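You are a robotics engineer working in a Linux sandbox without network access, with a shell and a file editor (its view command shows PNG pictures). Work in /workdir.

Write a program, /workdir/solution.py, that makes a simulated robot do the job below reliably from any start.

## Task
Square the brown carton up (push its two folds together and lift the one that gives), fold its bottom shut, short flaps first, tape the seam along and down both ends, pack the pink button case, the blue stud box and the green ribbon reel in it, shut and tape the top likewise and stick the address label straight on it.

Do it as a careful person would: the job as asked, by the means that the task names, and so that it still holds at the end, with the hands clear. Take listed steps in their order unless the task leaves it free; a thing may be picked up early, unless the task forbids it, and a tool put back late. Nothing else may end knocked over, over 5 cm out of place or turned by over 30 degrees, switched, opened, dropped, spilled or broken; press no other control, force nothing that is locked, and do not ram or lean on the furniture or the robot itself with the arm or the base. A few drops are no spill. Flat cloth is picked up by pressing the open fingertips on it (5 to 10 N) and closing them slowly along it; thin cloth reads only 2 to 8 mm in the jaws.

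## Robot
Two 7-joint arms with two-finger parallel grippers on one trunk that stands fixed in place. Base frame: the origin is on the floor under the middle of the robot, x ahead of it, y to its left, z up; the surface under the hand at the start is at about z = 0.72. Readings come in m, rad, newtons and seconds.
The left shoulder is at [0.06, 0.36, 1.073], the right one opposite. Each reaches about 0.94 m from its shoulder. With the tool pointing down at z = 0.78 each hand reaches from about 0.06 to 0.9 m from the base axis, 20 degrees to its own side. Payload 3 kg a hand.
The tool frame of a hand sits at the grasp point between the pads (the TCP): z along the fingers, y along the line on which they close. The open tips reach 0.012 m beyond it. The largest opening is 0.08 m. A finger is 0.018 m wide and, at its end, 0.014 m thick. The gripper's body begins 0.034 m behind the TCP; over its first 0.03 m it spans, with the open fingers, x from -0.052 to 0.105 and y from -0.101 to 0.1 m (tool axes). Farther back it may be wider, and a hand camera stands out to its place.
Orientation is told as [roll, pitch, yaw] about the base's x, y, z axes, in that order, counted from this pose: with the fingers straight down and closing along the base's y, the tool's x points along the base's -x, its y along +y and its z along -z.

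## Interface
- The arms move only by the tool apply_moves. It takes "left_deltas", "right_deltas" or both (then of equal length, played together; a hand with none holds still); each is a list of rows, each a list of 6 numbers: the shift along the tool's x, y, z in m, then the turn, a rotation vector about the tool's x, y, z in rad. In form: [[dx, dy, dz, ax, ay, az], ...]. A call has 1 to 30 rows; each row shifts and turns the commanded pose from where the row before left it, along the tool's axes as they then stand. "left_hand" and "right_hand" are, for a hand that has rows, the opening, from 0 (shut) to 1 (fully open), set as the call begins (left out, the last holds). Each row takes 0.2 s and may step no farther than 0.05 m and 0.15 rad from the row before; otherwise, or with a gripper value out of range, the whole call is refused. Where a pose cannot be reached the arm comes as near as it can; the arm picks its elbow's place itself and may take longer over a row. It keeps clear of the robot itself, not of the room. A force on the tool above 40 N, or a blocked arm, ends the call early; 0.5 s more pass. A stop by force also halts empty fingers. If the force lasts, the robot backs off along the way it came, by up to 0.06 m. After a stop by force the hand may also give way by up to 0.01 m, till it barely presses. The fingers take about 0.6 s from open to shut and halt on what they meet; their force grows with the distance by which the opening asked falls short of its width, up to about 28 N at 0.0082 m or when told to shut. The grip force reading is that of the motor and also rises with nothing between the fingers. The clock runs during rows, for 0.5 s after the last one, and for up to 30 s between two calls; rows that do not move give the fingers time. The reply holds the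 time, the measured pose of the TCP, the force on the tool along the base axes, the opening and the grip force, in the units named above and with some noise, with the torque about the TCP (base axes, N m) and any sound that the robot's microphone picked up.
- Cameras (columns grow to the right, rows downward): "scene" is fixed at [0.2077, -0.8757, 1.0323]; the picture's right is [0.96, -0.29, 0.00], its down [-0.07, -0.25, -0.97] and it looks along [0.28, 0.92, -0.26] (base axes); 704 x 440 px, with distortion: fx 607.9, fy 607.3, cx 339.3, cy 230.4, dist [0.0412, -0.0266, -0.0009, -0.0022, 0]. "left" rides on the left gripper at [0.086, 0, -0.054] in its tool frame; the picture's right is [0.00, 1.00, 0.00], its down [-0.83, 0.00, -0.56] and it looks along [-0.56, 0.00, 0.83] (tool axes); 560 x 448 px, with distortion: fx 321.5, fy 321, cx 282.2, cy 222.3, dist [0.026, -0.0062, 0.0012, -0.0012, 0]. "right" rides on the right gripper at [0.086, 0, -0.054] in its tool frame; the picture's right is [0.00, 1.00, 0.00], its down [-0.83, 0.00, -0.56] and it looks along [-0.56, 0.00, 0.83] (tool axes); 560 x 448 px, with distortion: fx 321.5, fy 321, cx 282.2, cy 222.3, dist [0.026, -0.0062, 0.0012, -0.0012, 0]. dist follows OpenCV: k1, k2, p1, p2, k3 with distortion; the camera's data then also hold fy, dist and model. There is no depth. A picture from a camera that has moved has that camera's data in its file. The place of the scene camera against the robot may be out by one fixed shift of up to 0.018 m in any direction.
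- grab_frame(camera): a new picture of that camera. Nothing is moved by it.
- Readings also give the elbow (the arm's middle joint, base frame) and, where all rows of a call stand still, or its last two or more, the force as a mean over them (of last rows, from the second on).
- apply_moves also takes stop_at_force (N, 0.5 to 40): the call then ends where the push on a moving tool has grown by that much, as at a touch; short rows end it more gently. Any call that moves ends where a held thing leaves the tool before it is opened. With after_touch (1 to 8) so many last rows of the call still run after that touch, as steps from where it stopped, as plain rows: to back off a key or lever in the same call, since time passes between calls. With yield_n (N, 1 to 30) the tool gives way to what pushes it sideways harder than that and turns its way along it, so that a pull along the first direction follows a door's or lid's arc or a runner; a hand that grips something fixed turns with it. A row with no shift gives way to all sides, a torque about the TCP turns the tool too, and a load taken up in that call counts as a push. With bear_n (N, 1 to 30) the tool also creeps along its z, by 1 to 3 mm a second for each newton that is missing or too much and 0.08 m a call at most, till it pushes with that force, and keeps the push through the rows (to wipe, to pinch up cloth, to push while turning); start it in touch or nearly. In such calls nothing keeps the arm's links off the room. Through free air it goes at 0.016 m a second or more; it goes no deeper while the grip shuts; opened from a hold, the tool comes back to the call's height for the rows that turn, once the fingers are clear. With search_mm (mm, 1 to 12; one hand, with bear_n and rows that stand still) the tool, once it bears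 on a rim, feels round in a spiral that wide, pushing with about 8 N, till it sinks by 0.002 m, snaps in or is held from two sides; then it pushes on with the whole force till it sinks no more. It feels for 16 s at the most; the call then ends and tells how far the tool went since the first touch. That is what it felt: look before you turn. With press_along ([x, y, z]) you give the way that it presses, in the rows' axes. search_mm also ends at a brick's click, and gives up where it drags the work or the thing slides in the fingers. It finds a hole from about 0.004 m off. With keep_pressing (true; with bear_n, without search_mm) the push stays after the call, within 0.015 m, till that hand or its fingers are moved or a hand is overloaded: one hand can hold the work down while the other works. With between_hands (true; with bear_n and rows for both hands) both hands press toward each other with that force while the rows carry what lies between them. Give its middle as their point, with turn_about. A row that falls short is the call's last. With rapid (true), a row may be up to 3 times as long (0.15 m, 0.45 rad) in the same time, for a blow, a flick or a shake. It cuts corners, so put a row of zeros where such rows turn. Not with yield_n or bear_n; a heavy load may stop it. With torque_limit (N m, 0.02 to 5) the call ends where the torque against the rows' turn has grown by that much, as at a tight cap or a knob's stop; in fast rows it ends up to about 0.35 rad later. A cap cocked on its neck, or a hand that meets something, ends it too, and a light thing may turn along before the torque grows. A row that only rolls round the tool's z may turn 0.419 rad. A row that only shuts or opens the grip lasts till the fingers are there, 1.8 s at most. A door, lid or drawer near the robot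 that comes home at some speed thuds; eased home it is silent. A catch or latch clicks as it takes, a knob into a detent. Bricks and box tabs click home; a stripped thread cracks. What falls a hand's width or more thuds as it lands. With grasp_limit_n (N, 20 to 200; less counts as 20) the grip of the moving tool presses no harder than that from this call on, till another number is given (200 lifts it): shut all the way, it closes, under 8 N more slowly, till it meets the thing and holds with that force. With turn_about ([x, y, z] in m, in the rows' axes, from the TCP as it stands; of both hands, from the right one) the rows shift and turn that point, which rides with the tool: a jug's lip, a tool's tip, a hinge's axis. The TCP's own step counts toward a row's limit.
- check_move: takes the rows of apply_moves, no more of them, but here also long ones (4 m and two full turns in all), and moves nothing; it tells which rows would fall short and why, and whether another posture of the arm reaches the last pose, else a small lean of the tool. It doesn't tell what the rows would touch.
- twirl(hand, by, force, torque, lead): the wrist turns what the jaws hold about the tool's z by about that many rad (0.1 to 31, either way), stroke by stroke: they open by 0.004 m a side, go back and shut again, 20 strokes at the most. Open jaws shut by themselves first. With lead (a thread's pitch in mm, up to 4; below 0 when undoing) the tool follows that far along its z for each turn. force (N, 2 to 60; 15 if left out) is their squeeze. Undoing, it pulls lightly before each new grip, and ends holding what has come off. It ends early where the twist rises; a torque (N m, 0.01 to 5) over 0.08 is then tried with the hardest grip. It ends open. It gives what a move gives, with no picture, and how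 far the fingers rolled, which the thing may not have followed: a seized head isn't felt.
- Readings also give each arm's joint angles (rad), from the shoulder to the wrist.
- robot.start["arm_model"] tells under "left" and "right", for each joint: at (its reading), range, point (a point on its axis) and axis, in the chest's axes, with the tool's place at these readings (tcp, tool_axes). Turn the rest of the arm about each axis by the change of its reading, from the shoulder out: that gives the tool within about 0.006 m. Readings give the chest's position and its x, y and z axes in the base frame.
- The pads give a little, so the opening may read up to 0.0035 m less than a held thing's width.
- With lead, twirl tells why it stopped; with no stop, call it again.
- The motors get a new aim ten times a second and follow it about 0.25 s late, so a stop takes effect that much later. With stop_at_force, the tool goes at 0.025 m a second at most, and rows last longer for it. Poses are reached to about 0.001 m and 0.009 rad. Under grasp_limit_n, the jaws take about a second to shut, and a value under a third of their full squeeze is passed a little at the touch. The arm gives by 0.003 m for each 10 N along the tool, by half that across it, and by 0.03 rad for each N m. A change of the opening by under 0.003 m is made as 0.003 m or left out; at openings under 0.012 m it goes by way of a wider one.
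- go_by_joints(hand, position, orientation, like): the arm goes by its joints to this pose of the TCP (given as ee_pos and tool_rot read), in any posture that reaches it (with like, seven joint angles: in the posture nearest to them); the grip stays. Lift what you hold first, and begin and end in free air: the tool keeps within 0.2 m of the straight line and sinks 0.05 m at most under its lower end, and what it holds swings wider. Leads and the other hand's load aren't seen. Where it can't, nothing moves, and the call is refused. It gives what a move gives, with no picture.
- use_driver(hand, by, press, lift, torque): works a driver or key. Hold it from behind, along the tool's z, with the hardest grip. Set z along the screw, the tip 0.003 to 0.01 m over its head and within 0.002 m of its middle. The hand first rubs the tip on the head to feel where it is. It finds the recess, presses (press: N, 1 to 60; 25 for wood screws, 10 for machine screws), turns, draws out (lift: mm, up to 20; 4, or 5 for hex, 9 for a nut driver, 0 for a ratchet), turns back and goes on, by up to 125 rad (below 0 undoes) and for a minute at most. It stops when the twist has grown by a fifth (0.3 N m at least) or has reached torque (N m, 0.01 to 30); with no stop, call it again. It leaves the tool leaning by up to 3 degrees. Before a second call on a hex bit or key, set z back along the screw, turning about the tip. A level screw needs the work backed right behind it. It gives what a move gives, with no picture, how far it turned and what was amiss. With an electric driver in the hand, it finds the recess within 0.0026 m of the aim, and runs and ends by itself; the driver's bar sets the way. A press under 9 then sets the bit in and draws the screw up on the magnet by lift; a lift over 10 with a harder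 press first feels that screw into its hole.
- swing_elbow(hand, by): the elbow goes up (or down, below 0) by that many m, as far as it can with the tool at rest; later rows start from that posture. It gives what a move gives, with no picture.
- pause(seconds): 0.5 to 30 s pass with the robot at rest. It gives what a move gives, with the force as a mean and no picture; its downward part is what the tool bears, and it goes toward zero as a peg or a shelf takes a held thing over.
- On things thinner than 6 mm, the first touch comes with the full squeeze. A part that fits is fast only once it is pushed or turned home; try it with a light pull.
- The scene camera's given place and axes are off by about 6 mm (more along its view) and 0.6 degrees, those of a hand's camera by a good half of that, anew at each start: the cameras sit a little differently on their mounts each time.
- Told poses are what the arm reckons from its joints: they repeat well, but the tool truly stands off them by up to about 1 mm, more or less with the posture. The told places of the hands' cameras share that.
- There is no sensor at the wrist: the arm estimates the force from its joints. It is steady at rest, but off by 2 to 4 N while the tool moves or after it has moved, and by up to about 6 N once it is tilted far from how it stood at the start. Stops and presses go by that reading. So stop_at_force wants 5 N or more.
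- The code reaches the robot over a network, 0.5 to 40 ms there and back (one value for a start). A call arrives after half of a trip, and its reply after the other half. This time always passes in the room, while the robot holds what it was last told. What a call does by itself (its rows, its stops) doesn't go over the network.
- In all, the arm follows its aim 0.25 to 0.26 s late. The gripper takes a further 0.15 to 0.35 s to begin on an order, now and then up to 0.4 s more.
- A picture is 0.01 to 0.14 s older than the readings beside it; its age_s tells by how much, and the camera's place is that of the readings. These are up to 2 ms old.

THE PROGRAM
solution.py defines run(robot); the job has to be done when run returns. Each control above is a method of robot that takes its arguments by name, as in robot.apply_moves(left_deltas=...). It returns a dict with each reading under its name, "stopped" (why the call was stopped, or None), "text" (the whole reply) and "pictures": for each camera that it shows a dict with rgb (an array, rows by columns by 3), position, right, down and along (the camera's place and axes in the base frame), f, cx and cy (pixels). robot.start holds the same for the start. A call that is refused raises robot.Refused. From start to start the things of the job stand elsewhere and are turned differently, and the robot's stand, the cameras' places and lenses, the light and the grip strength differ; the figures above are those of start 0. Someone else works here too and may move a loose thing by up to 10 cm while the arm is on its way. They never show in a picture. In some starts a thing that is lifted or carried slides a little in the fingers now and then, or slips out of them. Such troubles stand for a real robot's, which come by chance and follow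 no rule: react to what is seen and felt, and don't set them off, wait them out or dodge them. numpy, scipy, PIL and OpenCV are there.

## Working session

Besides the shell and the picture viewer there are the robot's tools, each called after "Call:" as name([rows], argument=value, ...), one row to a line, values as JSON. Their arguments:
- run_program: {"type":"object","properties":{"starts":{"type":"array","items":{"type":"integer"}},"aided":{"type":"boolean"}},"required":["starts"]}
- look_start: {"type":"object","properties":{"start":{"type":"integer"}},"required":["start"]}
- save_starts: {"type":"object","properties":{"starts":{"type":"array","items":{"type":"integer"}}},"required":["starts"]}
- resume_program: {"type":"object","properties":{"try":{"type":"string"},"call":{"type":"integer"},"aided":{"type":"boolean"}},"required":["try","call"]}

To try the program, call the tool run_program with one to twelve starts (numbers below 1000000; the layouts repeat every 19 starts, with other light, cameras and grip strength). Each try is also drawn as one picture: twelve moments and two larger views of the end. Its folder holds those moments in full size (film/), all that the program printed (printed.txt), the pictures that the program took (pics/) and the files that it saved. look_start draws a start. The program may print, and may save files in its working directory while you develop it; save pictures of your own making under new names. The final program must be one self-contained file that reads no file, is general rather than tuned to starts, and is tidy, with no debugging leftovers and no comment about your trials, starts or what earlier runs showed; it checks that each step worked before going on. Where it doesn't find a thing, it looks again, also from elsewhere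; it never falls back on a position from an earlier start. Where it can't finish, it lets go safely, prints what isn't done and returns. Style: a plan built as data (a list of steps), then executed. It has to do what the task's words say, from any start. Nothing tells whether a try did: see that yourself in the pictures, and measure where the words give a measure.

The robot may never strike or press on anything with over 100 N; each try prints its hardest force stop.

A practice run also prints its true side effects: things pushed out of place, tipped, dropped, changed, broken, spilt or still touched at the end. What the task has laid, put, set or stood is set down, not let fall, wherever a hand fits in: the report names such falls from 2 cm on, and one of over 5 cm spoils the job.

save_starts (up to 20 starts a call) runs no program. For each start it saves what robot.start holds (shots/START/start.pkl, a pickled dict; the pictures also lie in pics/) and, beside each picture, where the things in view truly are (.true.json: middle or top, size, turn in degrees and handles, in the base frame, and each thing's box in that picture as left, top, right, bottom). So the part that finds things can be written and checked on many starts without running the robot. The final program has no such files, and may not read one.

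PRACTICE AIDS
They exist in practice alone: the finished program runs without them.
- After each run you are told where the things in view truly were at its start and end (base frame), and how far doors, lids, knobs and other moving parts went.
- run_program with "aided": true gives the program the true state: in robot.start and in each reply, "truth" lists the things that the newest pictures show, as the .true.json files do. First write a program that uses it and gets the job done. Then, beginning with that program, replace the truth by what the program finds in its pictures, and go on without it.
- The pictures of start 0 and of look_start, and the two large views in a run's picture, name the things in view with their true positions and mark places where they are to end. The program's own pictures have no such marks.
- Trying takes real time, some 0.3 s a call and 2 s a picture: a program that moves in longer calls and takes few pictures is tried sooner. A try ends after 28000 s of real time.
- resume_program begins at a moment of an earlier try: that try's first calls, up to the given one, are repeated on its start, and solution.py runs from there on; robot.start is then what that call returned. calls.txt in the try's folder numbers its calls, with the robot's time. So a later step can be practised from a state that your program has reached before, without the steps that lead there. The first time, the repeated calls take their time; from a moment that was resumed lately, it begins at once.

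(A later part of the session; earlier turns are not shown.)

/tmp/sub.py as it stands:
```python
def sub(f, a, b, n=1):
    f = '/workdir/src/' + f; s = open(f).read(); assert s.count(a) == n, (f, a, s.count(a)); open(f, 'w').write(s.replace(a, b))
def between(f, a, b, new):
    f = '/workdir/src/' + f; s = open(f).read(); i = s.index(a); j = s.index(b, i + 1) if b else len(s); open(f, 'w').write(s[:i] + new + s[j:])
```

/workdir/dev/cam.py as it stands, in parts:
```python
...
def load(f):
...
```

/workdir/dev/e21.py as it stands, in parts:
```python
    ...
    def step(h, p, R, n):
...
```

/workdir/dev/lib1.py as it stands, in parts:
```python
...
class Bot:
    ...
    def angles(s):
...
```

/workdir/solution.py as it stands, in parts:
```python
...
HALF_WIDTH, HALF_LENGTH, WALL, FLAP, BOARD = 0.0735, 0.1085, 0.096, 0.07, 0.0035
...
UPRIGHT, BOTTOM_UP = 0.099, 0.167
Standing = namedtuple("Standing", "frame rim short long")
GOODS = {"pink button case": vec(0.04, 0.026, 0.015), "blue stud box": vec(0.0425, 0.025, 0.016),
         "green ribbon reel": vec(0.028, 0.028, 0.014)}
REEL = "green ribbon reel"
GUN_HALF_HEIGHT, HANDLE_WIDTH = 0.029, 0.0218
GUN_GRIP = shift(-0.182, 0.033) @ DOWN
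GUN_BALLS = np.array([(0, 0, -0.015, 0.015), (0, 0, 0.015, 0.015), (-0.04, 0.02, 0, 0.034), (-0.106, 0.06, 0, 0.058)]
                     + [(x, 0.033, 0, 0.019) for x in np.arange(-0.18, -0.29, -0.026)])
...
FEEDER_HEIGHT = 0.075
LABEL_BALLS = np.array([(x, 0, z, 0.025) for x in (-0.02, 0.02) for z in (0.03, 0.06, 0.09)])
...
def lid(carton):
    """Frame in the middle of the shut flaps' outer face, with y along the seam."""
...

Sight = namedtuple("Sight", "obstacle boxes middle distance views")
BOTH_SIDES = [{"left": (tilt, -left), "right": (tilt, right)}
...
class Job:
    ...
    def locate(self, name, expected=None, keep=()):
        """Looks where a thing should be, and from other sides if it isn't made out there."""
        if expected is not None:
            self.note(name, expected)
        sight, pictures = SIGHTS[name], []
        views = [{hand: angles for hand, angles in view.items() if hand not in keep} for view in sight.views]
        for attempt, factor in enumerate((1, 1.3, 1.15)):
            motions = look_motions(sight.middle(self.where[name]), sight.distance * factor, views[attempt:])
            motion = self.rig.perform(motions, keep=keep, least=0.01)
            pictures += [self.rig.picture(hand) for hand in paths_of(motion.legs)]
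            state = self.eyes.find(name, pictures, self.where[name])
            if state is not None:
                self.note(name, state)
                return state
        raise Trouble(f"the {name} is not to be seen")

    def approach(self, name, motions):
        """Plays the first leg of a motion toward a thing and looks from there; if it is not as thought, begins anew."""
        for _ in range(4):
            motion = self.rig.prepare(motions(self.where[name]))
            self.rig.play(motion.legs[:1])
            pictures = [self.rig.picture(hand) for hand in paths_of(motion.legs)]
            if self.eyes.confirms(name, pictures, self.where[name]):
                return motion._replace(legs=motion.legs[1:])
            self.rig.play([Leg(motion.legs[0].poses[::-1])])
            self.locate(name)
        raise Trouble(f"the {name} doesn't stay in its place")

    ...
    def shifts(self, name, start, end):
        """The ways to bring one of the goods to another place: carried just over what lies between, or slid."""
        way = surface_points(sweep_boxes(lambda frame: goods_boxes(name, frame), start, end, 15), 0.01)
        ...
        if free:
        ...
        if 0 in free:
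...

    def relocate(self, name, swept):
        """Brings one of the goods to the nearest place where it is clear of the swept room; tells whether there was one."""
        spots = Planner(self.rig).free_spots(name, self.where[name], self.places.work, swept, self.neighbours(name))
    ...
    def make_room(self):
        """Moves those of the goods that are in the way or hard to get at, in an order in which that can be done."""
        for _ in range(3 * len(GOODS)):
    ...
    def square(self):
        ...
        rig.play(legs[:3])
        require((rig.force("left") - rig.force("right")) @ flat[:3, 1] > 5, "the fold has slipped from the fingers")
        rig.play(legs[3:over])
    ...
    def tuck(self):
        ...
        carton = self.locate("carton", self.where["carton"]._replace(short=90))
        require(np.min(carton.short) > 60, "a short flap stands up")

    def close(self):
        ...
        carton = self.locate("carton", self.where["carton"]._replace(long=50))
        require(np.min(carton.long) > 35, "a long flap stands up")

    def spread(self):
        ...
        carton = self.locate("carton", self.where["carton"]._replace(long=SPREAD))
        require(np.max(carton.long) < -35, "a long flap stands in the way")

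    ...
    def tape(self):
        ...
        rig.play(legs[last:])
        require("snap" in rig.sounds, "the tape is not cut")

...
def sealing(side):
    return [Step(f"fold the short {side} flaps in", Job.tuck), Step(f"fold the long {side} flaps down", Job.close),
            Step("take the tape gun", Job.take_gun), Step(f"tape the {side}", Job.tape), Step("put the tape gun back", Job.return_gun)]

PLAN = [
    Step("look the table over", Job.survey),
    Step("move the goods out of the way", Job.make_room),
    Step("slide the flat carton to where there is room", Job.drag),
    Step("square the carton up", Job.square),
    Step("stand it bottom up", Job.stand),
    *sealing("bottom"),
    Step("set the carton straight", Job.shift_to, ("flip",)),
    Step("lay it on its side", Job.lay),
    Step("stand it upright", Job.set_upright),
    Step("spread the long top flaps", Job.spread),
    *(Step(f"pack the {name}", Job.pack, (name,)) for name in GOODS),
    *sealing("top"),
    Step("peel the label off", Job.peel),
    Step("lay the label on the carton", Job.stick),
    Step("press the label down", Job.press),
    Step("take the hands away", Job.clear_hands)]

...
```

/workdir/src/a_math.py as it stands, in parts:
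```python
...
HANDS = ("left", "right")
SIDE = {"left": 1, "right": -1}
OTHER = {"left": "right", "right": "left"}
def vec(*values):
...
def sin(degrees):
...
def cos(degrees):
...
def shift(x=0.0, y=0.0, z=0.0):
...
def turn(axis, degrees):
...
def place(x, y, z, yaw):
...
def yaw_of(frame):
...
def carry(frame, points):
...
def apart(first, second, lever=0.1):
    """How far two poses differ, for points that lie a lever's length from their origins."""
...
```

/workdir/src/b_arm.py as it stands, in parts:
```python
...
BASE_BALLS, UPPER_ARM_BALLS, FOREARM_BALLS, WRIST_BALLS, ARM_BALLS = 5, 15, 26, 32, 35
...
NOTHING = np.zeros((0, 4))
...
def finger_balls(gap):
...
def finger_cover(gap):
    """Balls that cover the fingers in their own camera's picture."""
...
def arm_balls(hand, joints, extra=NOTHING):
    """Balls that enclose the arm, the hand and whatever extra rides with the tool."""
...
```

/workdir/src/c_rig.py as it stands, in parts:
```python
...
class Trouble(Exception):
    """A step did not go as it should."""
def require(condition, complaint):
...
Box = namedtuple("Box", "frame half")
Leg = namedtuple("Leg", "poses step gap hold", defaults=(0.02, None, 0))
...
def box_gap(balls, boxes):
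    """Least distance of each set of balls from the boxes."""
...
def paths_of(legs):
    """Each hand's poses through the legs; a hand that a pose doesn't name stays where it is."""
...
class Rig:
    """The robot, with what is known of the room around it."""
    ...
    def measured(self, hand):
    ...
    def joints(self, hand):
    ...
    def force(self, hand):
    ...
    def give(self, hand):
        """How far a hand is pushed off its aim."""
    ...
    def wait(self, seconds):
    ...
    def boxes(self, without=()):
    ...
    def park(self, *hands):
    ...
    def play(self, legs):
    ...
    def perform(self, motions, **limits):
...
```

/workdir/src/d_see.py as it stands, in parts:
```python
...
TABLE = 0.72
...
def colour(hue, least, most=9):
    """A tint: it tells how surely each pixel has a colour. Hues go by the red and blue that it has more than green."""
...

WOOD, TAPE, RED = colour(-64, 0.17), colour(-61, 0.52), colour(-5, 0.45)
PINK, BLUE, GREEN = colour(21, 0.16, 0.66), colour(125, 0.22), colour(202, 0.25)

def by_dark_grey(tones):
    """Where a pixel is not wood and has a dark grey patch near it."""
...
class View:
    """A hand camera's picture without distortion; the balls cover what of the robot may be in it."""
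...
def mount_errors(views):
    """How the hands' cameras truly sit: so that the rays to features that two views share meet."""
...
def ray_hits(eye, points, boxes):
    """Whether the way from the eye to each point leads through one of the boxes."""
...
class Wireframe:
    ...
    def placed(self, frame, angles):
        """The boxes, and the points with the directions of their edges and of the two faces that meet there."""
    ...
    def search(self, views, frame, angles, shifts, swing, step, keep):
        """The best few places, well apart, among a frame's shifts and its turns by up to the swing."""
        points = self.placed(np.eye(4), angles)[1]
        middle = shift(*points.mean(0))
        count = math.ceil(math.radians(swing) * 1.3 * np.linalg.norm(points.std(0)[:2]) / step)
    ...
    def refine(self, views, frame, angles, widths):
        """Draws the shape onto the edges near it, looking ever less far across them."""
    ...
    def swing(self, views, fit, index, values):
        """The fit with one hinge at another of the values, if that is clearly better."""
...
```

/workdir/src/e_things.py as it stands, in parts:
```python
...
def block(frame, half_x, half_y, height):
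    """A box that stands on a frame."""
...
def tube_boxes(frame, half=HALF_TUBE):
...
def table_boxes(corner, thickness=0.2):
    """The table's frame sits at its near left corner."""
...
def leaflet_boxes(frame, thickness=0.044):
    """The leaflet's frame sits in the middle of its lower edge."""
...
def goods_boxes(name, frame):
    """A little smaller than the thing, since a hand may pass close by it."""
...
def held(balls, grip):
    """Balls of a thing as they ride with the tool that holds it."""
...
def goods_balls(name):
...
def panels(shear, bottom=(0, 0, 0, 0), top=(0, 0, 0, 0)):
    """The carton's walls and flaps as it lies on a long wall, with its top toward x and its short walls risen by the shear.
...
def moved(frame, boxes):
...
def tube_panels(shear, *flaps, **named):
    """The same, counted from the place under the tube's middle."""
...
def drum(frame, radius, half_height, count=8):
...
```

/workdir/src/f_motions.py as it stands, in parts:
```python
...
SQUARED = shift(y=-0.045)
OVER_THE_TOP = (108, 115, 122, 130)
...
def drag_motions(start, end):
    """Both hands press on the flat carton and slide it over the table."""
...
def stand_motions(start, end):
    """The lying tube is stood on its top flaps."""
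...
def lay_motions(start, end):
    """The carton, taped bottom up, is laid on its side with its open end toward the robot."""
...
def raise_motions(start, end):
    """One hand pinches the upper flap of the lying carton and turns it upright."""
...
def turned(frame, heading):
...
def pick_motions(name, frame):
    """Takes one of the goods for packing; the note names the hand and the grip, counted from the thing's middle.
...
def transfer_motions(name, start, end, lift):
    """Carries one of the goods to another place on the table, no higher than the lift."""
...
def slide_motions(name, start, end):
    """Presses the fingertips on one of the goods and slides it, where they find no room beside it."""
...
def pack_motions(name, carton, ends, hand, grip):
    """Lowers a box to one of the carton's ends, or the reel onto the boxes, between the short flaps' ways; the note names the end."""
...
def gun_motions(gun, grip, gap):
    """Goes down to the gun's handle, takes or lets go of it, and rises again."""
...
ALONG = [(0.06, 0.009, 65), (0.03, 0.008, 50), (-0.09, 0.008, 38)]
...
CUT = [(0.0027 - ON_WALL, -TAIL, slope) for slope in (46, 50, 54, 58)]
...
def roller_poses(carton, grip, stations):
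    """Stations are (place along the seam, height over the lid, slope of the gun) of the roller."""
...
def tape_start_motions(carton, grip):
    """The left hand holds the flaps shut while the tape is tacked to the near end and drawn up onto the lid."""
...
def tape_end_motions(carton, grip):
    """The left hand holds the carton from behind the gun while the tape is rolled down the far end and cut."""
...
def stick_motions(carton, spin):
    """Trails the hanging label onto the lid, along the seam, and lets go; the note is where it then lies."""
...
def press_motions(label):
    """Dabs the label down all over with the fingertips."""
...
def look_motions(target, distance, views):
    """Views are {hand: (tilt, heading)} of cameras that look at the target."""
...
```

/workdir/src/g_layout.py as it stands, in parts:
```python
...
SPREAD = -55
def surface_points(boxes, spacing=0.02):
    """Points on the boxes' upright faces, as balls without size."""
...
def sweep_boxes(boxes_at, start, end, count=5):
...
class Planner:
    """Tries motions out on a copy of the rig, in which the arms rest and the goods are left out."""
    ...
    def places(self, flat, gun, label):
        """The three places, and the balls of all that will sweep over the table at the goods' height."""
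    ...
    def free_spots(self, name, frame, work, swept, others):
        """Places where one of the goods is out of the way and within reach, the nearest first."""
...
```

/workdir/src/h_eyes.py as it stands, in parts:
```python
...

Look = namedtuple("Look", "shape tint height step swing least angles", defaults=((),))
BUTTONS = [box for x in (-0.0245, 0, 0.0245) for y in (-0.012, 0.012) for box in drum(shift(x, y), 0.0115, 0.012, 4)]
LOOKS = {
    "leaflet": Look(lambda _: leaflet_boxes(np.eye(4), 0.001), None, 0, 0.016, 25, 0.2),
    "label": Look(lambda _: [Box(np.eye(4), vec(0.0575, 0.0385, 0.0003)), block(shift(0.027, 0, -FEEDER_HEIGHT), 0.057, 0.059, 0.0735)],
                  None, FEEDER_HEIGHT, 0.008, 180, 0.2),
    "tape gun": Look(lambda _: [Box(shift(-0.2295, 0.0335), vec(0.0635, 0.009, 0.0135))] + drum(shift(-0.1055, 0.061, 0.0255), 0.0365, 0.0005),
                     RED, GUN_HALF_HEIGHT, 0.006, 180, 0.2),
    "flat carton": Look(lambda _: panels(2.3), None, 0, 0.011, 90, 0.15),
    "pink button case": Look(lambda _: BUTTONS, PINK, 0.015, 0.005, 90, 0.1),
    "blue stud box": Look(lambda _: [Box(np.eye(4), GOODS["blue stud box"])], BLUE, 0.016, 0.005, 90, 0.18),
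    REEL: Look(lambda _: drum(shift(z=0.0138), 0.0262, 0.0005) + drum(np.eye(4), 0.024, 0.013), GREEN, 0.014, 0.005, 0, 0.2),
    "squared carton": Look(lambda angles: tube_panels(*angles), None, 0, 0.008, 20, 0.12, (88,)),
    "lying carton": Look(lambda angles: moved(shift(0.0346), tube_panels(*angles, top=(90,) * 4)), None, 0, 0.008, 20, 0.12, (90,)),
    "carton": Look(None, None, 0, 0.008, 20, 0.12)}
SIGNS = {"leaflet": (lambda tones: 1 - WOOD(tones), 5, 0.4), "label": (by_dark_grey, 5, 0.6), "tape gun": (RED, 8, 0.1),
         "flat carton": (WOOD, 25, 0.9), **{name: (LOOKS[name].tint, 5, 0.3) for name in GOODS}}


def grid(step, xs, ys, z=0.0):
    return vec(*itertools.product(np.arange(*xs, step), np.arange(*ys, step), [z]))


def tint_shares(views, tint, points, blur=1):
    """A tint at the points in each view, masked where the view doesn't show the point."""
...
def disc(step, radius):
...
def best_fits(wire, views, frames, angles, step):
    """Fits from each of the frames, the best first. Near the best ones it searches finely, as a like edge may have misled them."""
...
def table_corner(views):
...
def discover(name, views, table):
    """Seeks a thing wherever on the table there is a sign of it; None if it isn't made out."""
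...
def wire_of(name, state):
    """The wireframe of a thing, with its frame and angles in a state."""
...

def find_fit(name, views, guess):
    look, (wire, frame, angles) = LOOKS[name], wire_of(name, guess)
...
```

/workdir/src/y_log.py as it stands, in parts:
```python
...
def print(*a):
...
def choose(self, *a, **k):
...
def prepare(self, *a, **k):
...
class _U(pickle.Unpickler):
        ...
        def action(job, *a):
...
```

View /tmp/m.png

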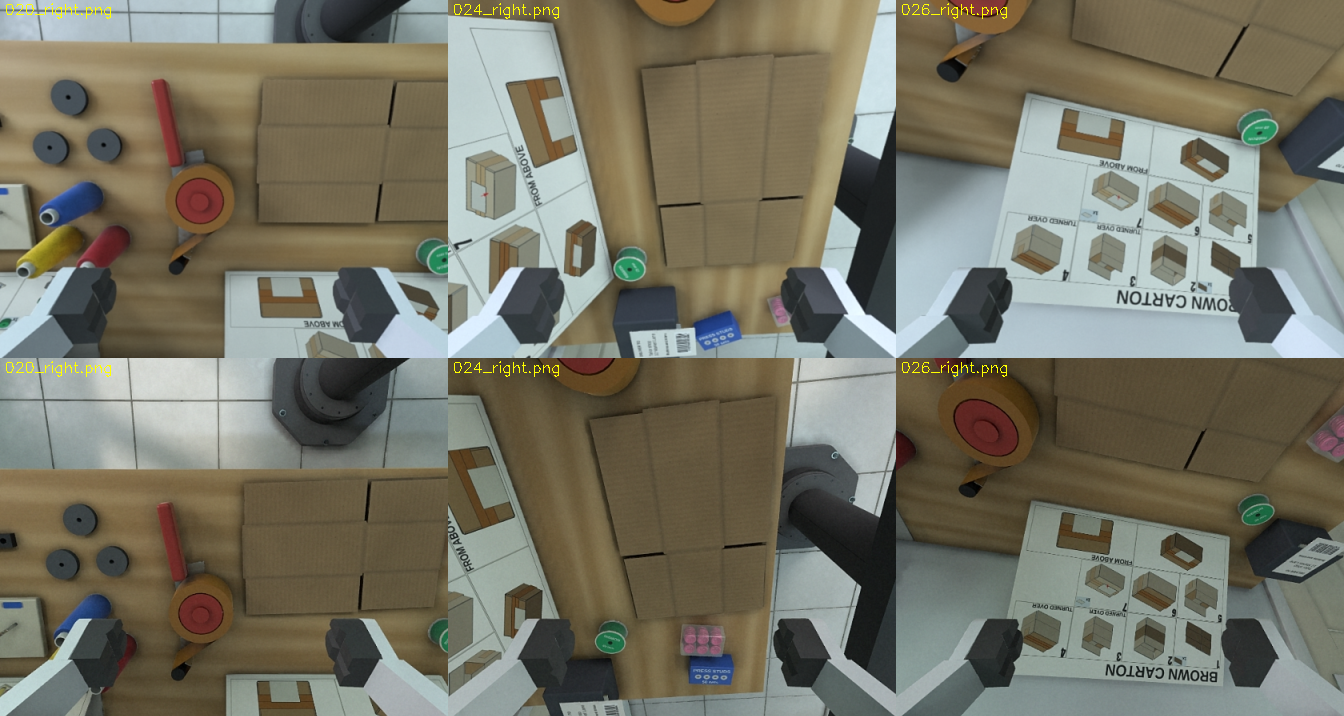

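```bash
cd /workdir/src; cp -r . /tmp/src_bak_090 2>/dev/null; cat > /tmp/e.py <<'E'
exec(open('/tmp/sub.py').read())
sub('d_see.py','''WOOD, TAPE, RED = colour(-64, 0.17), colour(-61, 0.52), colour(-5, 0.45)''','''WOOD, BARE_WOOD, TAPE, RED = colour(-64, 0.17), colour(-64, 0.17, 0.62), colour(-61, 0.52), colour(-5, 0.45)''')
sub('d_see.py','''def by_dark_grey(tones):''','''def paper(tones):
    return np.float32((tones.mean(2) > np.median(tones) - 0.2) & (np.ptp(tones, axis=2) < 0.3))


def by_dark_grey(tones):''')
sub('d_see.py','''        """The best few places, well apart, among a frame's shifts and its turns by up to the swing."""
        points = self.placed(np.eye(4), angles)[1]
''','''        """The best few places, well apart, among a frame's shifts along its axes and its turns by up to the swing."""
        points, shifts = self.placed(np.eye(4), angles)[1], shifts @ frame[:3, :3].T
''')
between('h_eyes.py','Look = namedtuple','def grid(','''Look = namedtuple("Look", "shape tint height step swing least angles", defaults=((),))
BUTTONS = [box for x in (-0.0245, 0, 0.0245) for y in (-0.012, 0.012) for box in drum(shift(x, y), 0.0115, 0.012, 4)]
HANDLE = Box(shift(-0.2295, 0.0335), vec(0.0635, 0.009, 0.0135))
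SHEET = Box(np.eye(4), vec(0.0575, 0.0385, 0.0003))
LOOKS = {
    "leaflet": Look(lambda _: leaflet_boxes(np.eye(4), 0.001), None, 0, 0.016, 25, 0.2),
    "label": Look(lambda _: [SHEET, block(shift(0.027, 0, -FEEDER_HEIGHT), 0.057, 0.059, 0.0735)], None, FEEDER_HEIGHT, 0.008, 180, 0.2),
    "stuck label": Look(lambda _: [SHEET], WOOD, 0, 0.006, 24, 0.2),
    "tape gun": Look(lambda _: [HANDLE] + drum(shift(-0.1055, 0.061, 0.0255), 0.0365, 0.0005), RED, GUN_HALF_HEIGHT, 0.006, 180, 0.18),
    "held gun": Look(lambda _: moved(turn(X, -90), [HANDLE]), RED, 0, 0.004, 24, 0.2),
    "flat carton": Look(lambda _: panels(2.3), None, 0, 0.011, 90, 0.15),
    "pink button case": Look(lambda _: BUTTONS, PINK, 0.015, 0.005, 90, 0.07),
    "blue stud box": Look(lambda _: [Box(np.eye(4), GOODS["blue stud box"])], BLUE, 0.016, 0.005, 90, 0.15),
    REEL: Look(lambda _: drum(shift(z=0.0138), 0.0262, 0.0005) + drum(np.eye(4), 0.024, 0.013), GREEN, 0.014, 0.005, 0, 0.2),
    "squared carton": Look(lambda angles: tube_panels(*angles), None, 0, 0.008, 20, 0.12, (88,)),
    "lying carton": Look(lambda angles: moved(shift(0.0346), tube_panels(*angles, top=(90,) * 4)), None, 0, 0.008, 20, 0.12, (90,)),
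    "carton": Look(None, None, 0, 0.008, 20, 0.12)}
SIGNS = {"leaflet": (lambda tones: 1 - WOOD(tones), 5, 0.4), "label": (by_dark_grey, 5, 0.6), "tape gun": (RED, 8, 0.1),
         "flat carton": (WOOD, 25, 0.9), **{name: (LOOKS[name].tint, 5, 0.3) for name in GOODS}}


''')
between('h_eyes.py','def find_fit(',None,'''def find_fit(name, views, guess, radius=0.128):
    look, (wire, frame, angles) = LOOKS[name], wire_of(name, guess)
    frames = wire.search(views, frame, angles, disc(look.step, radius), min(look.swing, 90 if name in GOODS else 24), look.step, 6)
    fits = best_fits(wire, views, [frame, *frames], angles, look.step)
    if isinstance(guess, Standing) and np.min(guess.long) < 75:
        for fit in fits[:2]:
            for flap in range(4):
                fit = wire.swing(views, fit, flap, range(-72, 108, 7))
            fits.append(wire.refine(views, fit.frame, fit.angles, (0.004, 0.002, 0.0007)))
    return max(fits, key=lambda fit: fit.score)


def recognise(name, views, guess, **limits):
    """(score, state) of a thing that lies near where it is guessed to; the state is None if it isn't made out."""
    fit = find_fit(name, views, guess, **limits)
    if fit.support < LOOKS[name].least or len(fit.angles) and abs(fit.angles[-1] - 90) > 20:
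        return -1.0, None
    if not isinstance(guess, Standing):
        return fit.score, fit.frame
    long, short = fit.angles[:2], fit.angles[2:4]
    return fit.score, Standing(fit.frame, guess.rim, guess.short if long.min() > 35 else short, long)


def clutter_boxes(views, table, known):
    """Boxes round what else stands tall on the table: where no view sees through to the bare wood."""
    cells = carry(table, grid(0.005, (0.03, 0.4), (-1.2, -0.03))).reshape(74, -1, 3)
    shares = tint_shares(views, BARE_WOOD, cells + (0, 0, 0.05))
    unknown = box_gap(np.pad(cells + (0, 0, 0.02), ((0, 0), (0, 0), (0, 1)))[:, :, None], known) > 0.03
    solid = np.uint8((shares.max(0).filled(1) < 0.3) & (shares.count(0) > 2) & unknown)
    count, patches = cv2.connectedComponents(cv2.morphologyEx(solid, cv2.MORPH_OPEN, np.ones((4, 4))))
    outlines = [cv2.minAreaRect(np.float32(cells[patches == index][:, :2])) for index in range(1, count)]
    return [block(place(*middle, TABLE, yaw), size[0] / 2, size[1] / 2, 0.11) for middle, size, yaw in outlines]


def is_gone(name, views, frame, screens):
    """Whether the views that have a free sight of a place show that one of the goods has left it."""
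    points = carry(frame, grid(0.25, (-0.75, 0.8), (-0.75, 0.8), 1) * GOODS[name])
    shares = tint_shares(views, LOOKS[name].tint, points, 2)
    shares[np.array([ray_hits(view.frame[:3, 3], points, screens) for view in views])] = np.ma.masked
    return shares.count() > 30 and shares.mean() < 0.15


def place_inside(name, views, carton):
    """How far along the open carton one of the goods lies in it; None if it isn't seen there."""
    cells = grid(0.004, (-0.06, 0.061), (-0.096, 0.097), 0.065 if name == REEL else 0.037)
    found = tint_shares(views, LOOKS[name].tint, carry(carton.frame, cells)).max(0).filled(0) > 0.5
    return cells[found, 1].mean() if found.sum() > 20 else None


def tape_shares(views, carton):
    """How much of the seam, and of each end wall just under it, is seen to be taped."""
    parts = [grid(0.005, (-0.01, 0.011), (-0.095, 0.096))]
    parts += [grid(0.005, (-0.01, 0.011), (-0.025, -0.009))[:, (0, 2, 1)] + (0, end * HALF_LENGTH, 0) for end in (1, -1)]
    facing = [views] + [[view for view in views if carry(np.linalg.inv(carton.frame), view.frame[:3, 3])[1] * end > 0] for end in (1, -1)]
    return [np.mean(tint_shares(seeing, TAPE, carry(lid(carton), part)).max(0).filled(0) > 0.5) for part, seeing in zip(parts, facing)]


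SURVEY = [("left", (0.47, 0.08, TABLE), 0.46, 12, 0), ("left", (0.52, 0, TABLE), 0.42, 25, -85), ("left", (0.72, -0.15, 0.8), 0.45, 50, -35),
          ("right", (0.47, -0.42, TABLE), 0.46, 12, 0), ("right", (0.52, -0.2, TABLE), 0.42, 25, 85), ("right", (0.72, -0.25, 0.8), 0.45, 50, 15),
          ("right", (0.6, -0.68, TABLE), 0.46, 30, -85), ("right", (0.62, -0.66, TABLE), 0.46, 10, 0), ("right", (0.62, -0.7, TABLE), 0.48, 35, 10)]
UNSEEN = [Box(shift(0.7, 0, 0.6), vec(0.5, 1.2, 0.25)), Box(shift(0.94, -0.5, 0.8), vec(0.2, 0.7, 0.2))]


class Eyes:
    """The hands' cameras."""

    def __init__(self, rig):
        self.rig = rig
        self.errors = dict.fromkeys(HANDS, np.eye(4))
        self.table = None

    def view(self, hand):
        rig = self.rig
        picture, fingers = rig.picture(hand), finger_cover(rig.gap(hand))
        fingers[:, :3] = carry(rig.measured(hand), fingers[:, :3])
        other = arm_balls(OTHER[hand], rig.joints(OTHER[hand]), finger_balls(rig.gap(OTHER[hand])))[0, FOREARM_BALLS:]
        view = View(picture, hand, np.vstack([fingers, other]))
        view.frame = view.frame @ self.errors[hand]
        return view

    def look(self, target, distance, choices):
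        """Views of a target from the first of the choices, {hand: (tilt, heading)}, that the empty hands can take."""
        choices = [{hand: angles for hand, angles in choice.items() if not len(self.rig.load[hand])} for choice in choices]
        motion = self.rig.perform(look_motions(target, distance, filter(None, choices)), least=0.01)
        return [self.view(hand) for hand in paths_of(motion.legs)]

    def sweep(self, count=len(SURVEY), swing=0):
        """Views of the whole table; with a swing, from other sides."""
        return [view for hand, target, distance, tilt, heading in SURVEY[:count]
                for view in self.look(target, distance, [{hand: (tilt, heading + swing + more)} for more in (0, 20, -20, -swing)])]

    def survey(self, swing):
        """Learns how the cameras sit and what stands in the way; gives the places of the things of the job."""
        obstacles = self.rig.obstacles
        obstacles["table"], self.errors = UNSEEN, dict.fromkeys(HANDS, np.eye(4))
        views = self.sweep(swing=swing)
        self.errors = mount_errors(views)
        for view in views:
            view.frame = view.frame @ self.errors[view.hand]
        self.table = table_corner(views[:6])
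        found = {name: discover(name, views[:6], self.table) for name in SIGNS}
        missing = [name for name, frame in found.items() if frame is None]
        require(not missing, "not to be seen: " + ", ".join(missing))
        obstacles.update(table=table_boxes(self.table), leaflet=leaflet_boxes(found.pop("leaflet")))
        known = obstacles["leaflet"] + [box for name, frame in found.items() for box in SIGHTS[name].boxes(frame)]
        obstacles["clutter"] = clutter_boxes(views, self.table, known)
        return found
''')
E
python3 /tmp/e.py
cat > k_job.py <<'E'


# ---------------------------------------------------------------- the steps of the job

Sight = namedtuple("Sight", "obstacle boxes middle distance views")
Taken = namedtuple("Taken", "name tool gap")
BOTH_SIDES = [{"left": (tilt, -left), "right": (tilt, right)}
              for tilt, left, right in ((28, 70, 70), (28, 50, 90), (28, 90, 50), (35, 60, 60), (35, 100, 100), (20, 90, 90))]
BOTH_ENDS = [{"left": (tilt, -left), "right": (tilt, right)} for tilt in (48, 40) for left, right in ((90, 70), (70, 50), (100, 90))]


def from_above(*hands):
    return [{hand: (tilt, -SIDE[hand] * heading)} for tilt in (12, 25) for heading in (0, 45, 90, -45, 135) for hand in hands]


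SIGHTS = {
    "flat carton": Sight("carton", flat_boxes, lambda frame: carry(frame, (0, -0.07, 0)), 0.38, BOTH_SIDES),
    "squared carton": Sight("carton", tube_boxes, lambda frame: carry(frame, (0, 0, 0.09)), 0.36, BOTH_SIDES),
    "lying carton": Sight("carton", lambda frame: tube_boxes(frame, 0.085), lambda frame: carry(frame, (0, 0, 0.09)), 0.36, BOTH_SIDES),
    "carton": Sight("carton", standing_boxes, lambda carton: carry(carton.frame, (0, 0, carton.rim)), 0.33, BOTH_SIDES),
    "tape gun": Sight("gun", gun_boxes, lambda frame: carry(frame, (-0.12, 0.04, 0)), 0.33, from_above("right")),
    "label": Sight("feeder", feeder_boxes, lambda frame: frame[:3, 3], 0.24, from_above("left")),
    **{name: Sight(name, functools.partial(goods_boxes, name), lambda frame: frame[:3, 3], 0.27, from_above(*HANDS)) for name in GOODS}}


def frame_of(state):
    return state.frame if isinstance(state, Standing) else state


def same_place(name, first, second):
    return second is not None and apart(frame_of(first), frame_of(second), 0 if name == REEL else 0.04) < 0.006


class Job:
    """What is known of the things, and the steps. A step looks first, checks its outcome and may be done again after trouble."""

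    def __init__(self, robot):
        self.rig = Rig(robot)
        self.eyes = Eyes(self.rig)
        self.where, self.unsure, self.taken, self.packed = {}, set(), {}, {}
        self.views, self.attempt = [], 0
        self.places = self.swept = self.gun_rest = self.label_place = None

    # knowing where things are

    def note(self, name, state):
        self.where[name] = state
        self.rig.obstacles[SIGHTS[name].obstacle] = SIGHTS[name].boxes(state)

    def loose_goods(self):
        return [name for name in GOODS if name in self.rig.obstacles]

    def watch(self):
        """Notices those of the goods that the last views show to be gone from their places."""
        for name in self.loose_goods():
            if is_gone(name, self.views, self.where[name], self.rig.boxes((name, "table"))):
                self.unsure.add(name)

    def identify(self, guesses):
        """Looks which of the guesses, {name: state}, holds; from other sides and all over the table if none is made out."""
        name, guess = next(iter(guesses.items()))
        sight, self.views, state = SIGHTS[name], [], None
        self.note(name, guess)
        for attempt, factor in enumerate((1, 1.3, 1.15)):
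            self.views += self.eyes.look(sight.middle(guess), sight.distance * factor, sight.views[attempt:])
            (_, state), name = max(((recognise(each, self.views, guesses[each]), each) for each in guesses), key=lambda pair: pair[0][0])
            if state is not None:
                break
        if state is None and name in SIGNS:
            state = discover(name, self.eyes.sweep(6), self.eyes.table)
        require(state is not None, f"the {name} is not to be seen")
        self.note(name, state)
        self.watch()
        self.unsure.discard(name)
        return name

    def locate(self, name, expected=None):
        self.identify({name: self.where[name] if expected is None else expected})
        return self.where[name]

    def known(self, name):
        return self.locate(name) if name in self.unsure else self.where[name]

    # going to things, taking them and letting go

    def approach(self, name, motions):
        """Plays the first leg of a motion toward a thing and looks from there; if it is not as thought, begins anew."""
        trusted = False
        for _ in range(4):
            state = self.known(name)
            motion = self.rig.prepare(motions(state))
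            self.rig.play(motion.legs[:1])
            if trusted or same_place(name, state, recognise(name, [*map(self.eyes.view, paths_of(motion.legs))], state)[1]):
                return motion._replace(legs=motion.legs[1:])
            self.rig.play([Leg(motion.legs[0].poses[::-1])])
            trusted = same_place(name, state, self.locate(name))
        raise Trouble(f"the {name} doesn't stay in its place")

    def act(self, name, motions):
        motion = self.approach(name, motions)
        self.rig.play(motion.legs)
        return motion

    def take(self, name, motions, width):
        """Goes to a thing and grips it; gives the rest of the motion."""
        rig, motion = self.rig, self.approach(name, motions)
        (hand,), gripping = paths_of(motion.legs), 1 + [leg.gap for leg in motion.legs].index(0)
        opening = rig.gap(hand)
        rig.play(motion.legs[:gripping])
        require(abs(rig.gap(hand) - width) < 0.004, f"the {name} is not between the fingers")
        self.taken[hand] = Taken(name, rig.aim[hand], opening)
        return motion._replace(legs=motion.legs[gripping:])

    def lift(self, name, motions, width, balls):
        """Takes a thing off the table; gives the hand, its pose on the thing and the motion's note."""
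        motion = self.take(name, motions, width)
        (hand,) = self.taken
        grip = np.linalg.inv(self.where[name]) @ self.rig.aim[hand]
        self.rig.play(motion.legs)
        require(abs(self.rig.gap(hand) - width) < 0.004, f"the {name} has slipped from the fingers")
        self.rig.load[hand] = held(balls, grip)
        del self.rig.obstacles[SIGHTS[name].obstacle]
        return hand, grip

    def released(self, hand):
        self.taken.pop(hand)
        self.rig.load[hand] = NOTHING

    def recover(self):
        """After trouble: the hands leave the work, what they hold is put back, and no place is trusted any more."""
        rig = self.rig
        self.unsure = set(self.where)
        for hand, (name, _, _) in list(self.taken.items()):
            self.note(name, self.where[name])
            if name != "label" and rig.gap(hand) < 0.012:
                self.released(hand)
        rig.back_off(holding=self.taken)
        for hand, (name, tool, gap) in list(self.taken.items()):
            rig.perform(put_back_motions(hand, tool, gap, SIGHTS[name].obstacle))
            self.released(hand)

    # making room

    def survey(self):
        for name, state in self.eyes.survey(30 * self.attempt).items():
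            self.note(name, state)
        self.gun_rest = self.where["tape gun"]
        self.places, self.swept = Planner(self.rig).places(*(self.where[name] for name in ("flat carton", "tape gun", "label")))

    def neighbours(self, name):
        return {key: boxes for key, boxes in self.rig.obstacles.items() if key != name and key in (*GOODS, "carton")}

    def access(self, name):
        others = {key: boxes for key, boxes in self.neighbours(name).items() if key in GOODS}
        return Planner(self.rig).access(name, self.where[name], self.places.work, others)

    def shifts(self, name, start, end):
        """The ways to bring one of the goods to another place: carried just over what lies between, or slid."""
        way = surface_points(sweep_boxes(lambda frame: goods_boxes(name, frame), start, end, 15), 0.01)
        around = self.rig.boxes((name, "table"))
        needed = min(0.012, box_gap(surface_points(goods_boxes(name, start), 0.01), around) - 0.002)
        free = [lift for lift in (0, 0.025, 0.05, 0.1) if box_gap(way + (0, 0, lift, 0), around) > needed]
        if free:
            yield from transfer_motions(name, start, end, max(free[0], 0.025))
        if 0 in free:
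            yield from slide_motions(name, start, end)

    def relocate(self, name, swept):
        """Brings one of the goods to the nearest place where it is clear of the swept room; tells whether there was one."""
        spots = Planner(self.rig).free_spots(name, self.where[name], self.places.work, swept, self.neighbours(name))
        for spot in itertools.islice(spots, 14):
            if self.rig.choose(self.shifts(name, self.where[name], spot), enough=0.012)[0] > 0.006:
                self.act(name, lambda frame: self.shifts(name, frame, spot))
                self.locate(name, spot)
                return True
        return False

    def make_room(self):
        """Moves those of the goods that are in the way or hard to get at, in an order in which that can be done."""
        goods = self.loose_goods()
        for _ in range(3 * len(GOODS)):
            for name in goods:
                self.known(name)
            blocking = [name for name in goods if box_gap(self.swept, self.rig.obstacles[name]) < 0.01]
            hemmed = [name for name in goods if self.access(name) < 0.008]
            moves = [(name, self.swept) for name in goods if name in blocking + hemmed]
            moves += [(name, self.swept[:1]) for name in blocking if name in hemmed]
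            if not any(self.relocate(*move) for move in moves):
                break

    def keep_room(self):
        if self.unsure.intersection(self.loose_goods()) and not self.taken:
            self.make_room()

    # the carton

    def reshape(self, before, after, expected, action):
        """Brings the carton from one form into the next, unless an earlier attempt has done so after all."""
        guesses = {before: self.where[before], after: expected}
        if not self.attempt or self.identify(guesses) == before:
            action()
            require(self.identify({after: expected, before: self.where[before]}) == after, "the carton is as it was")

    def drag(self):
        for _ in range(3):
            if apart(self.locate("flat carton"), self.places.flat) < 0.008:
                return
            self.act("flat carton", lambda frame: drag_motions(frame, self.places.flat))
            self.note("flat carton", self.places.flat)

    def open_up(self):
        rig = self.rig
        legs = self.approach("flat carton", square_motions).legs
        flat, over = self.where["flat carton"], len(legs) - 1 - len(OVER_THE_TOP)
        rig.play(legs[:3])
        require((rig.force("left") - rig.force("right")) @ flat[:3, 1] > 5, "the fold has slipped from the fingers")
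        rig.play(legs[3:over])
        relief = 0.0
        for angle, leg in zip(OVER_THE_TOP, legs[over:]):
            outward = flat[:3, :3] @ vec(0, -cos(angle), sin(angle))
            relief += np.clip(0.7 * (rig.give("right") @ outward - 0.0045), -0.002, 0.005)
            rig.play([leg._replace(poses=[{"right": shift(*relief * outward) @ leg.poses[0]["right"]}])])
        rig.wait(6)
        rig.play(legs[-1:])

    def square(self):
        self.reshape("flat carton", "squared carton", self.where["flat carton"] @ SQUARED, self.open_up)

    def stand(self):
        self.reshape("squared carton", "carton", Standing(self.places.work, BOTTOM_UP, 0, 0),
                     lambda: self.act("squared carton", lambda frame: stand_motions(frame, self.places.work)))

    def push_to(self, goal):
        self.act("carton", lambda carton: push_motions(carton, goal))
        self.locate("carton", self.where["carton"]._replace(frame=goal))

    def fold(self, motions, **flaps):
        """Folds flaps at the work place, to which the carton is first brought back if it has strayed."""
        if apart(self.known("carton").frame, self.places.work) > 0.04:
            self.push_to(self.places.work)
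        self.act("carton", motions)
        return self.locate("carton", self.where["carton"]._replace(**flaps))

    def tuck(self):
        require(np.min(self.fold(tuck_motions, short=90).short) > 60, "a short flap stands up")

    def close(self):
        require(np.min(self.fold(close_motions, long=50).long) > 35, "a long flap stands up")

    def spread(self):
        require(np.max(self.fold(spread_motions, long=SPREAD).long) < -35, "a long flap stands in the way")

    def turn_straight(self):
        self.push_to(turned(self.known("carton").frame, self.places.flip))

    def lay(self):
        self.reshape("carton", "lying carton", self.places.flip,
                     lambda: self.act("carton", lambda carton: lay_motions(carton.frame, self.places.flip)))

    def set_upright(self):
        self.reshape("lying carton", "carton", Standing(self.places.work, UPRIGHT, 0, 0),
                     lambda: self.act("lying carton", lambda frame: raise_motions(frame, self.places.work)))

    # the tape

    def take_gun(self):
        self.known("carton")
        self.locate("tape gun")
        self.lift("tape gun", lambda frame: gun_motions(frame, GUN_GRIP, 0), HANDLE_WIDTH, GUN_BALLS)

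    def gun_grip(self, carton):
        """Brings the gun to where the tape begins and sees how it then sits in the hand."""
        rig, sideways = self.rig, turn(X, 90)
        rig.perform(gun_look_motions(carton, GUN_GRIP))
        view, tool = self.eyes.view("left"), rig.measured("right")
        frame = recognise("held gun", [view], tool @ np.linalg.inv(GUN_GRIP) @ sideways, radius=0.03)[1]
        require(frame is not None, "the tape gun doesn't sit right in the hand")
        return sideways @ np.linalg.inv(frame) @ tool

    def tape(self):
        rig = self.rig
        carton = self.where["carton"]._replace(short=90, long=90)
        grip = self.gun_grip(carton)
        rig.perform(tape_start_motions(carton, grip))
        self.note("carton", carton)
        rig.park("left")
        rig.play([Leg(roller_poses(carton, grip, ALONG), 0.004)])
        legs = rig.prepare(tape_end_motions(carton, grip), keep=("right",)).legs
        first, last = len(legs) - 3 - len(CUT), len(legs) - 3
        rig.play(legs[:first])
        rig.sounds.clear()
        for leg in legs[first:last]:
            if "snap" not in rig.sounds:
                rig.play([leg])
        rig.play(legs[last:])
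        require("snap" in rig.sounds, "the tape is not cut")

    def return_gun(self):
        if not self.taken:
            if apart(self.locate("tape gun"), self.gun_rest) < 0.025:
                return
            self.take_gun()
        self.rig.perform(gun_motions(self.gun_rest, GUN_GRIP, 0.05))
        self.released("right")
        require(apart(self.locate("tape gun", self.gun_rest), self.gun_rest) < 0.03, "the tape gun doesn't lie in its place")

    def check_tape(self):
        carton = self.locate("carton")
        shares = tape_shares(self.eyes.look(lid(carton)[:3, 3], 0.36, BOTH_ENDS), carton)
        require(min(shares) > 0.6 and np.min(carton.long) > 75, "the tape doesn't run along the seam and down both ends")

    # the goods and the label

    def seen_packed(self, name):
        carton = self.locate("carton")
        along = place_inside(name, self.views, carton)
        if along is not None:
            self.packed[name] = 1 if along > 0 else -1
            self.rig.obstacles.pop(name, None)
        return along is not None

    def pack(self, name):
        if self.attempt and self.seen_packed(name):
            return
        carton = self.known("carton")
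        hand, grip = self.lift(name, lambda frame: pick_motions(name, frame), 2 * GOODS[name][1], goods_balls(name))
        ends = [end for end in (1, -1) if name == REEL or end not in self.packed.values()]
        self.rig.perform(pack_motions(name, carton, ends, hand, grip))
        self.released(hand)
        require(self.seen_packed(name), f"the {name} is not in the carton")

    def peel(self):
        self.known("carton")
        self.locate("label")
        self.rig.play(self.take("label", peel_motions, 0).legs)
        self.rig.load["left"] = LABEL_BALLS
        points = carry(self.where["label"], grid(0.005, (-0.02, 0.05), (-0.03, 0.03)))
        require(tint_shares([self.eyes.view("left")], paper, points).mean() < 0.4, "the label is still on the feeder")

    def stick(self):
        grip = np.linalg.inv(self.where["label"]) @ self.taken["left"].tool
        self.label_place = self.rig.perform(stick_motions(self.where["carton"], grip)).note
        self.released("left")

    def find_label(self):
        self.locate("carton")
        label = recognise("stuck label", self.views, self.label_place, radius=0.06)[1]
        require(label is not None, "the label doesn't lie on the lid")
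        return label

    def press(self):
        self.rig.perform(press_motions(self.find_label()))
        askew = (yaw_of(self.find_label()) - yaw_of(self.where["carton"].frame) + 45) % 90 - 45
        require(abs(askew) < 8, f"the label is {abs(askew):.0f} degrees askew")

    def clear_hands(self):
        self.rig.park(*HANDS)


# ---------------------------------------------------------------- the plan and its execution

Step = namedtuple("Step", "title action arguments back", defaults=((), 0))
ATTEMPTS = 4


def sealing(side):
    return [Step(f"fold the short {side} flaps in", Job.tuck),
            Step(f"fold the long {side} flaps down", Job.close),
            Step("take the tape gun", Job.take_gun),
            Step(f"tape the {side}", Job.tape, back=1),
            Step("put the tape gun back", Job.return_gun),
            Step(f"check the {side} tape", Job.check_tape, back=3)]


PLAN = [
    Step("look the table over", Job.survey),
    Step("move the goods out of the way", Job.make_room),
    Step("slide the flat carton to where there is room", Job.drag),
    Step("square the carton up", Job.square),
    Step("stand it bottom up", Job.stand),
    *sealing("bottom"),
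    Step("set the carton straight", Job.turn_straight),
    Step("lay it on its side", Job.lay),
    Step("stand it upright", Job.set_upright),
    Step("spread the long top flaps", Job.spread),
    *(Step(f"pack the {name}", Job.pack, (name,)) for name in GOODS),
    *sealing("top"),
    Step("peel the label off", Job.peel),
    Step("lay the label on the carton", Job.stick, back=1),
    Step("press the label down", Job.press),
    Step("take the hands away", Job.clear_hands)]


def tried(title, action, *arguments):
    try:
        action(*arguments)
    except Trouble as trouble:
        print(f"Could not {title}: {trouble}")
        return False
    return True


def execute(job, plan):
    """Does the steps in their order. After trouble it takes up again as many steps back as the failed one says."""
    index, failures = 0, [0] * len(plan)
    while index < len(plan) and failures[index] < ATTEMPTS:
        step, job.attempt = plan[index], failures[index]
        if tried(step.title, step.action, job, *step.arguments):
            index += 1
            tried("keep the goods out of the way", job.keep_room) or tried("let go", job.recover)
        else:
            failures[index] += 1
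            tried("let go", job.recover)
            index -= step.back if failures[index] < ATTEMPTS else 0
    if index < len(plan):
        tried("take the hands away", job.clear_hands)
        print("Not done:", "; ".join(step.title for step in plan[index:-1]))
    else:
        print("The carton is packed, taped and labelled.")


def run(robot):
    execute(Job(robot), PLAN)
E
```

```text
(no output)
```

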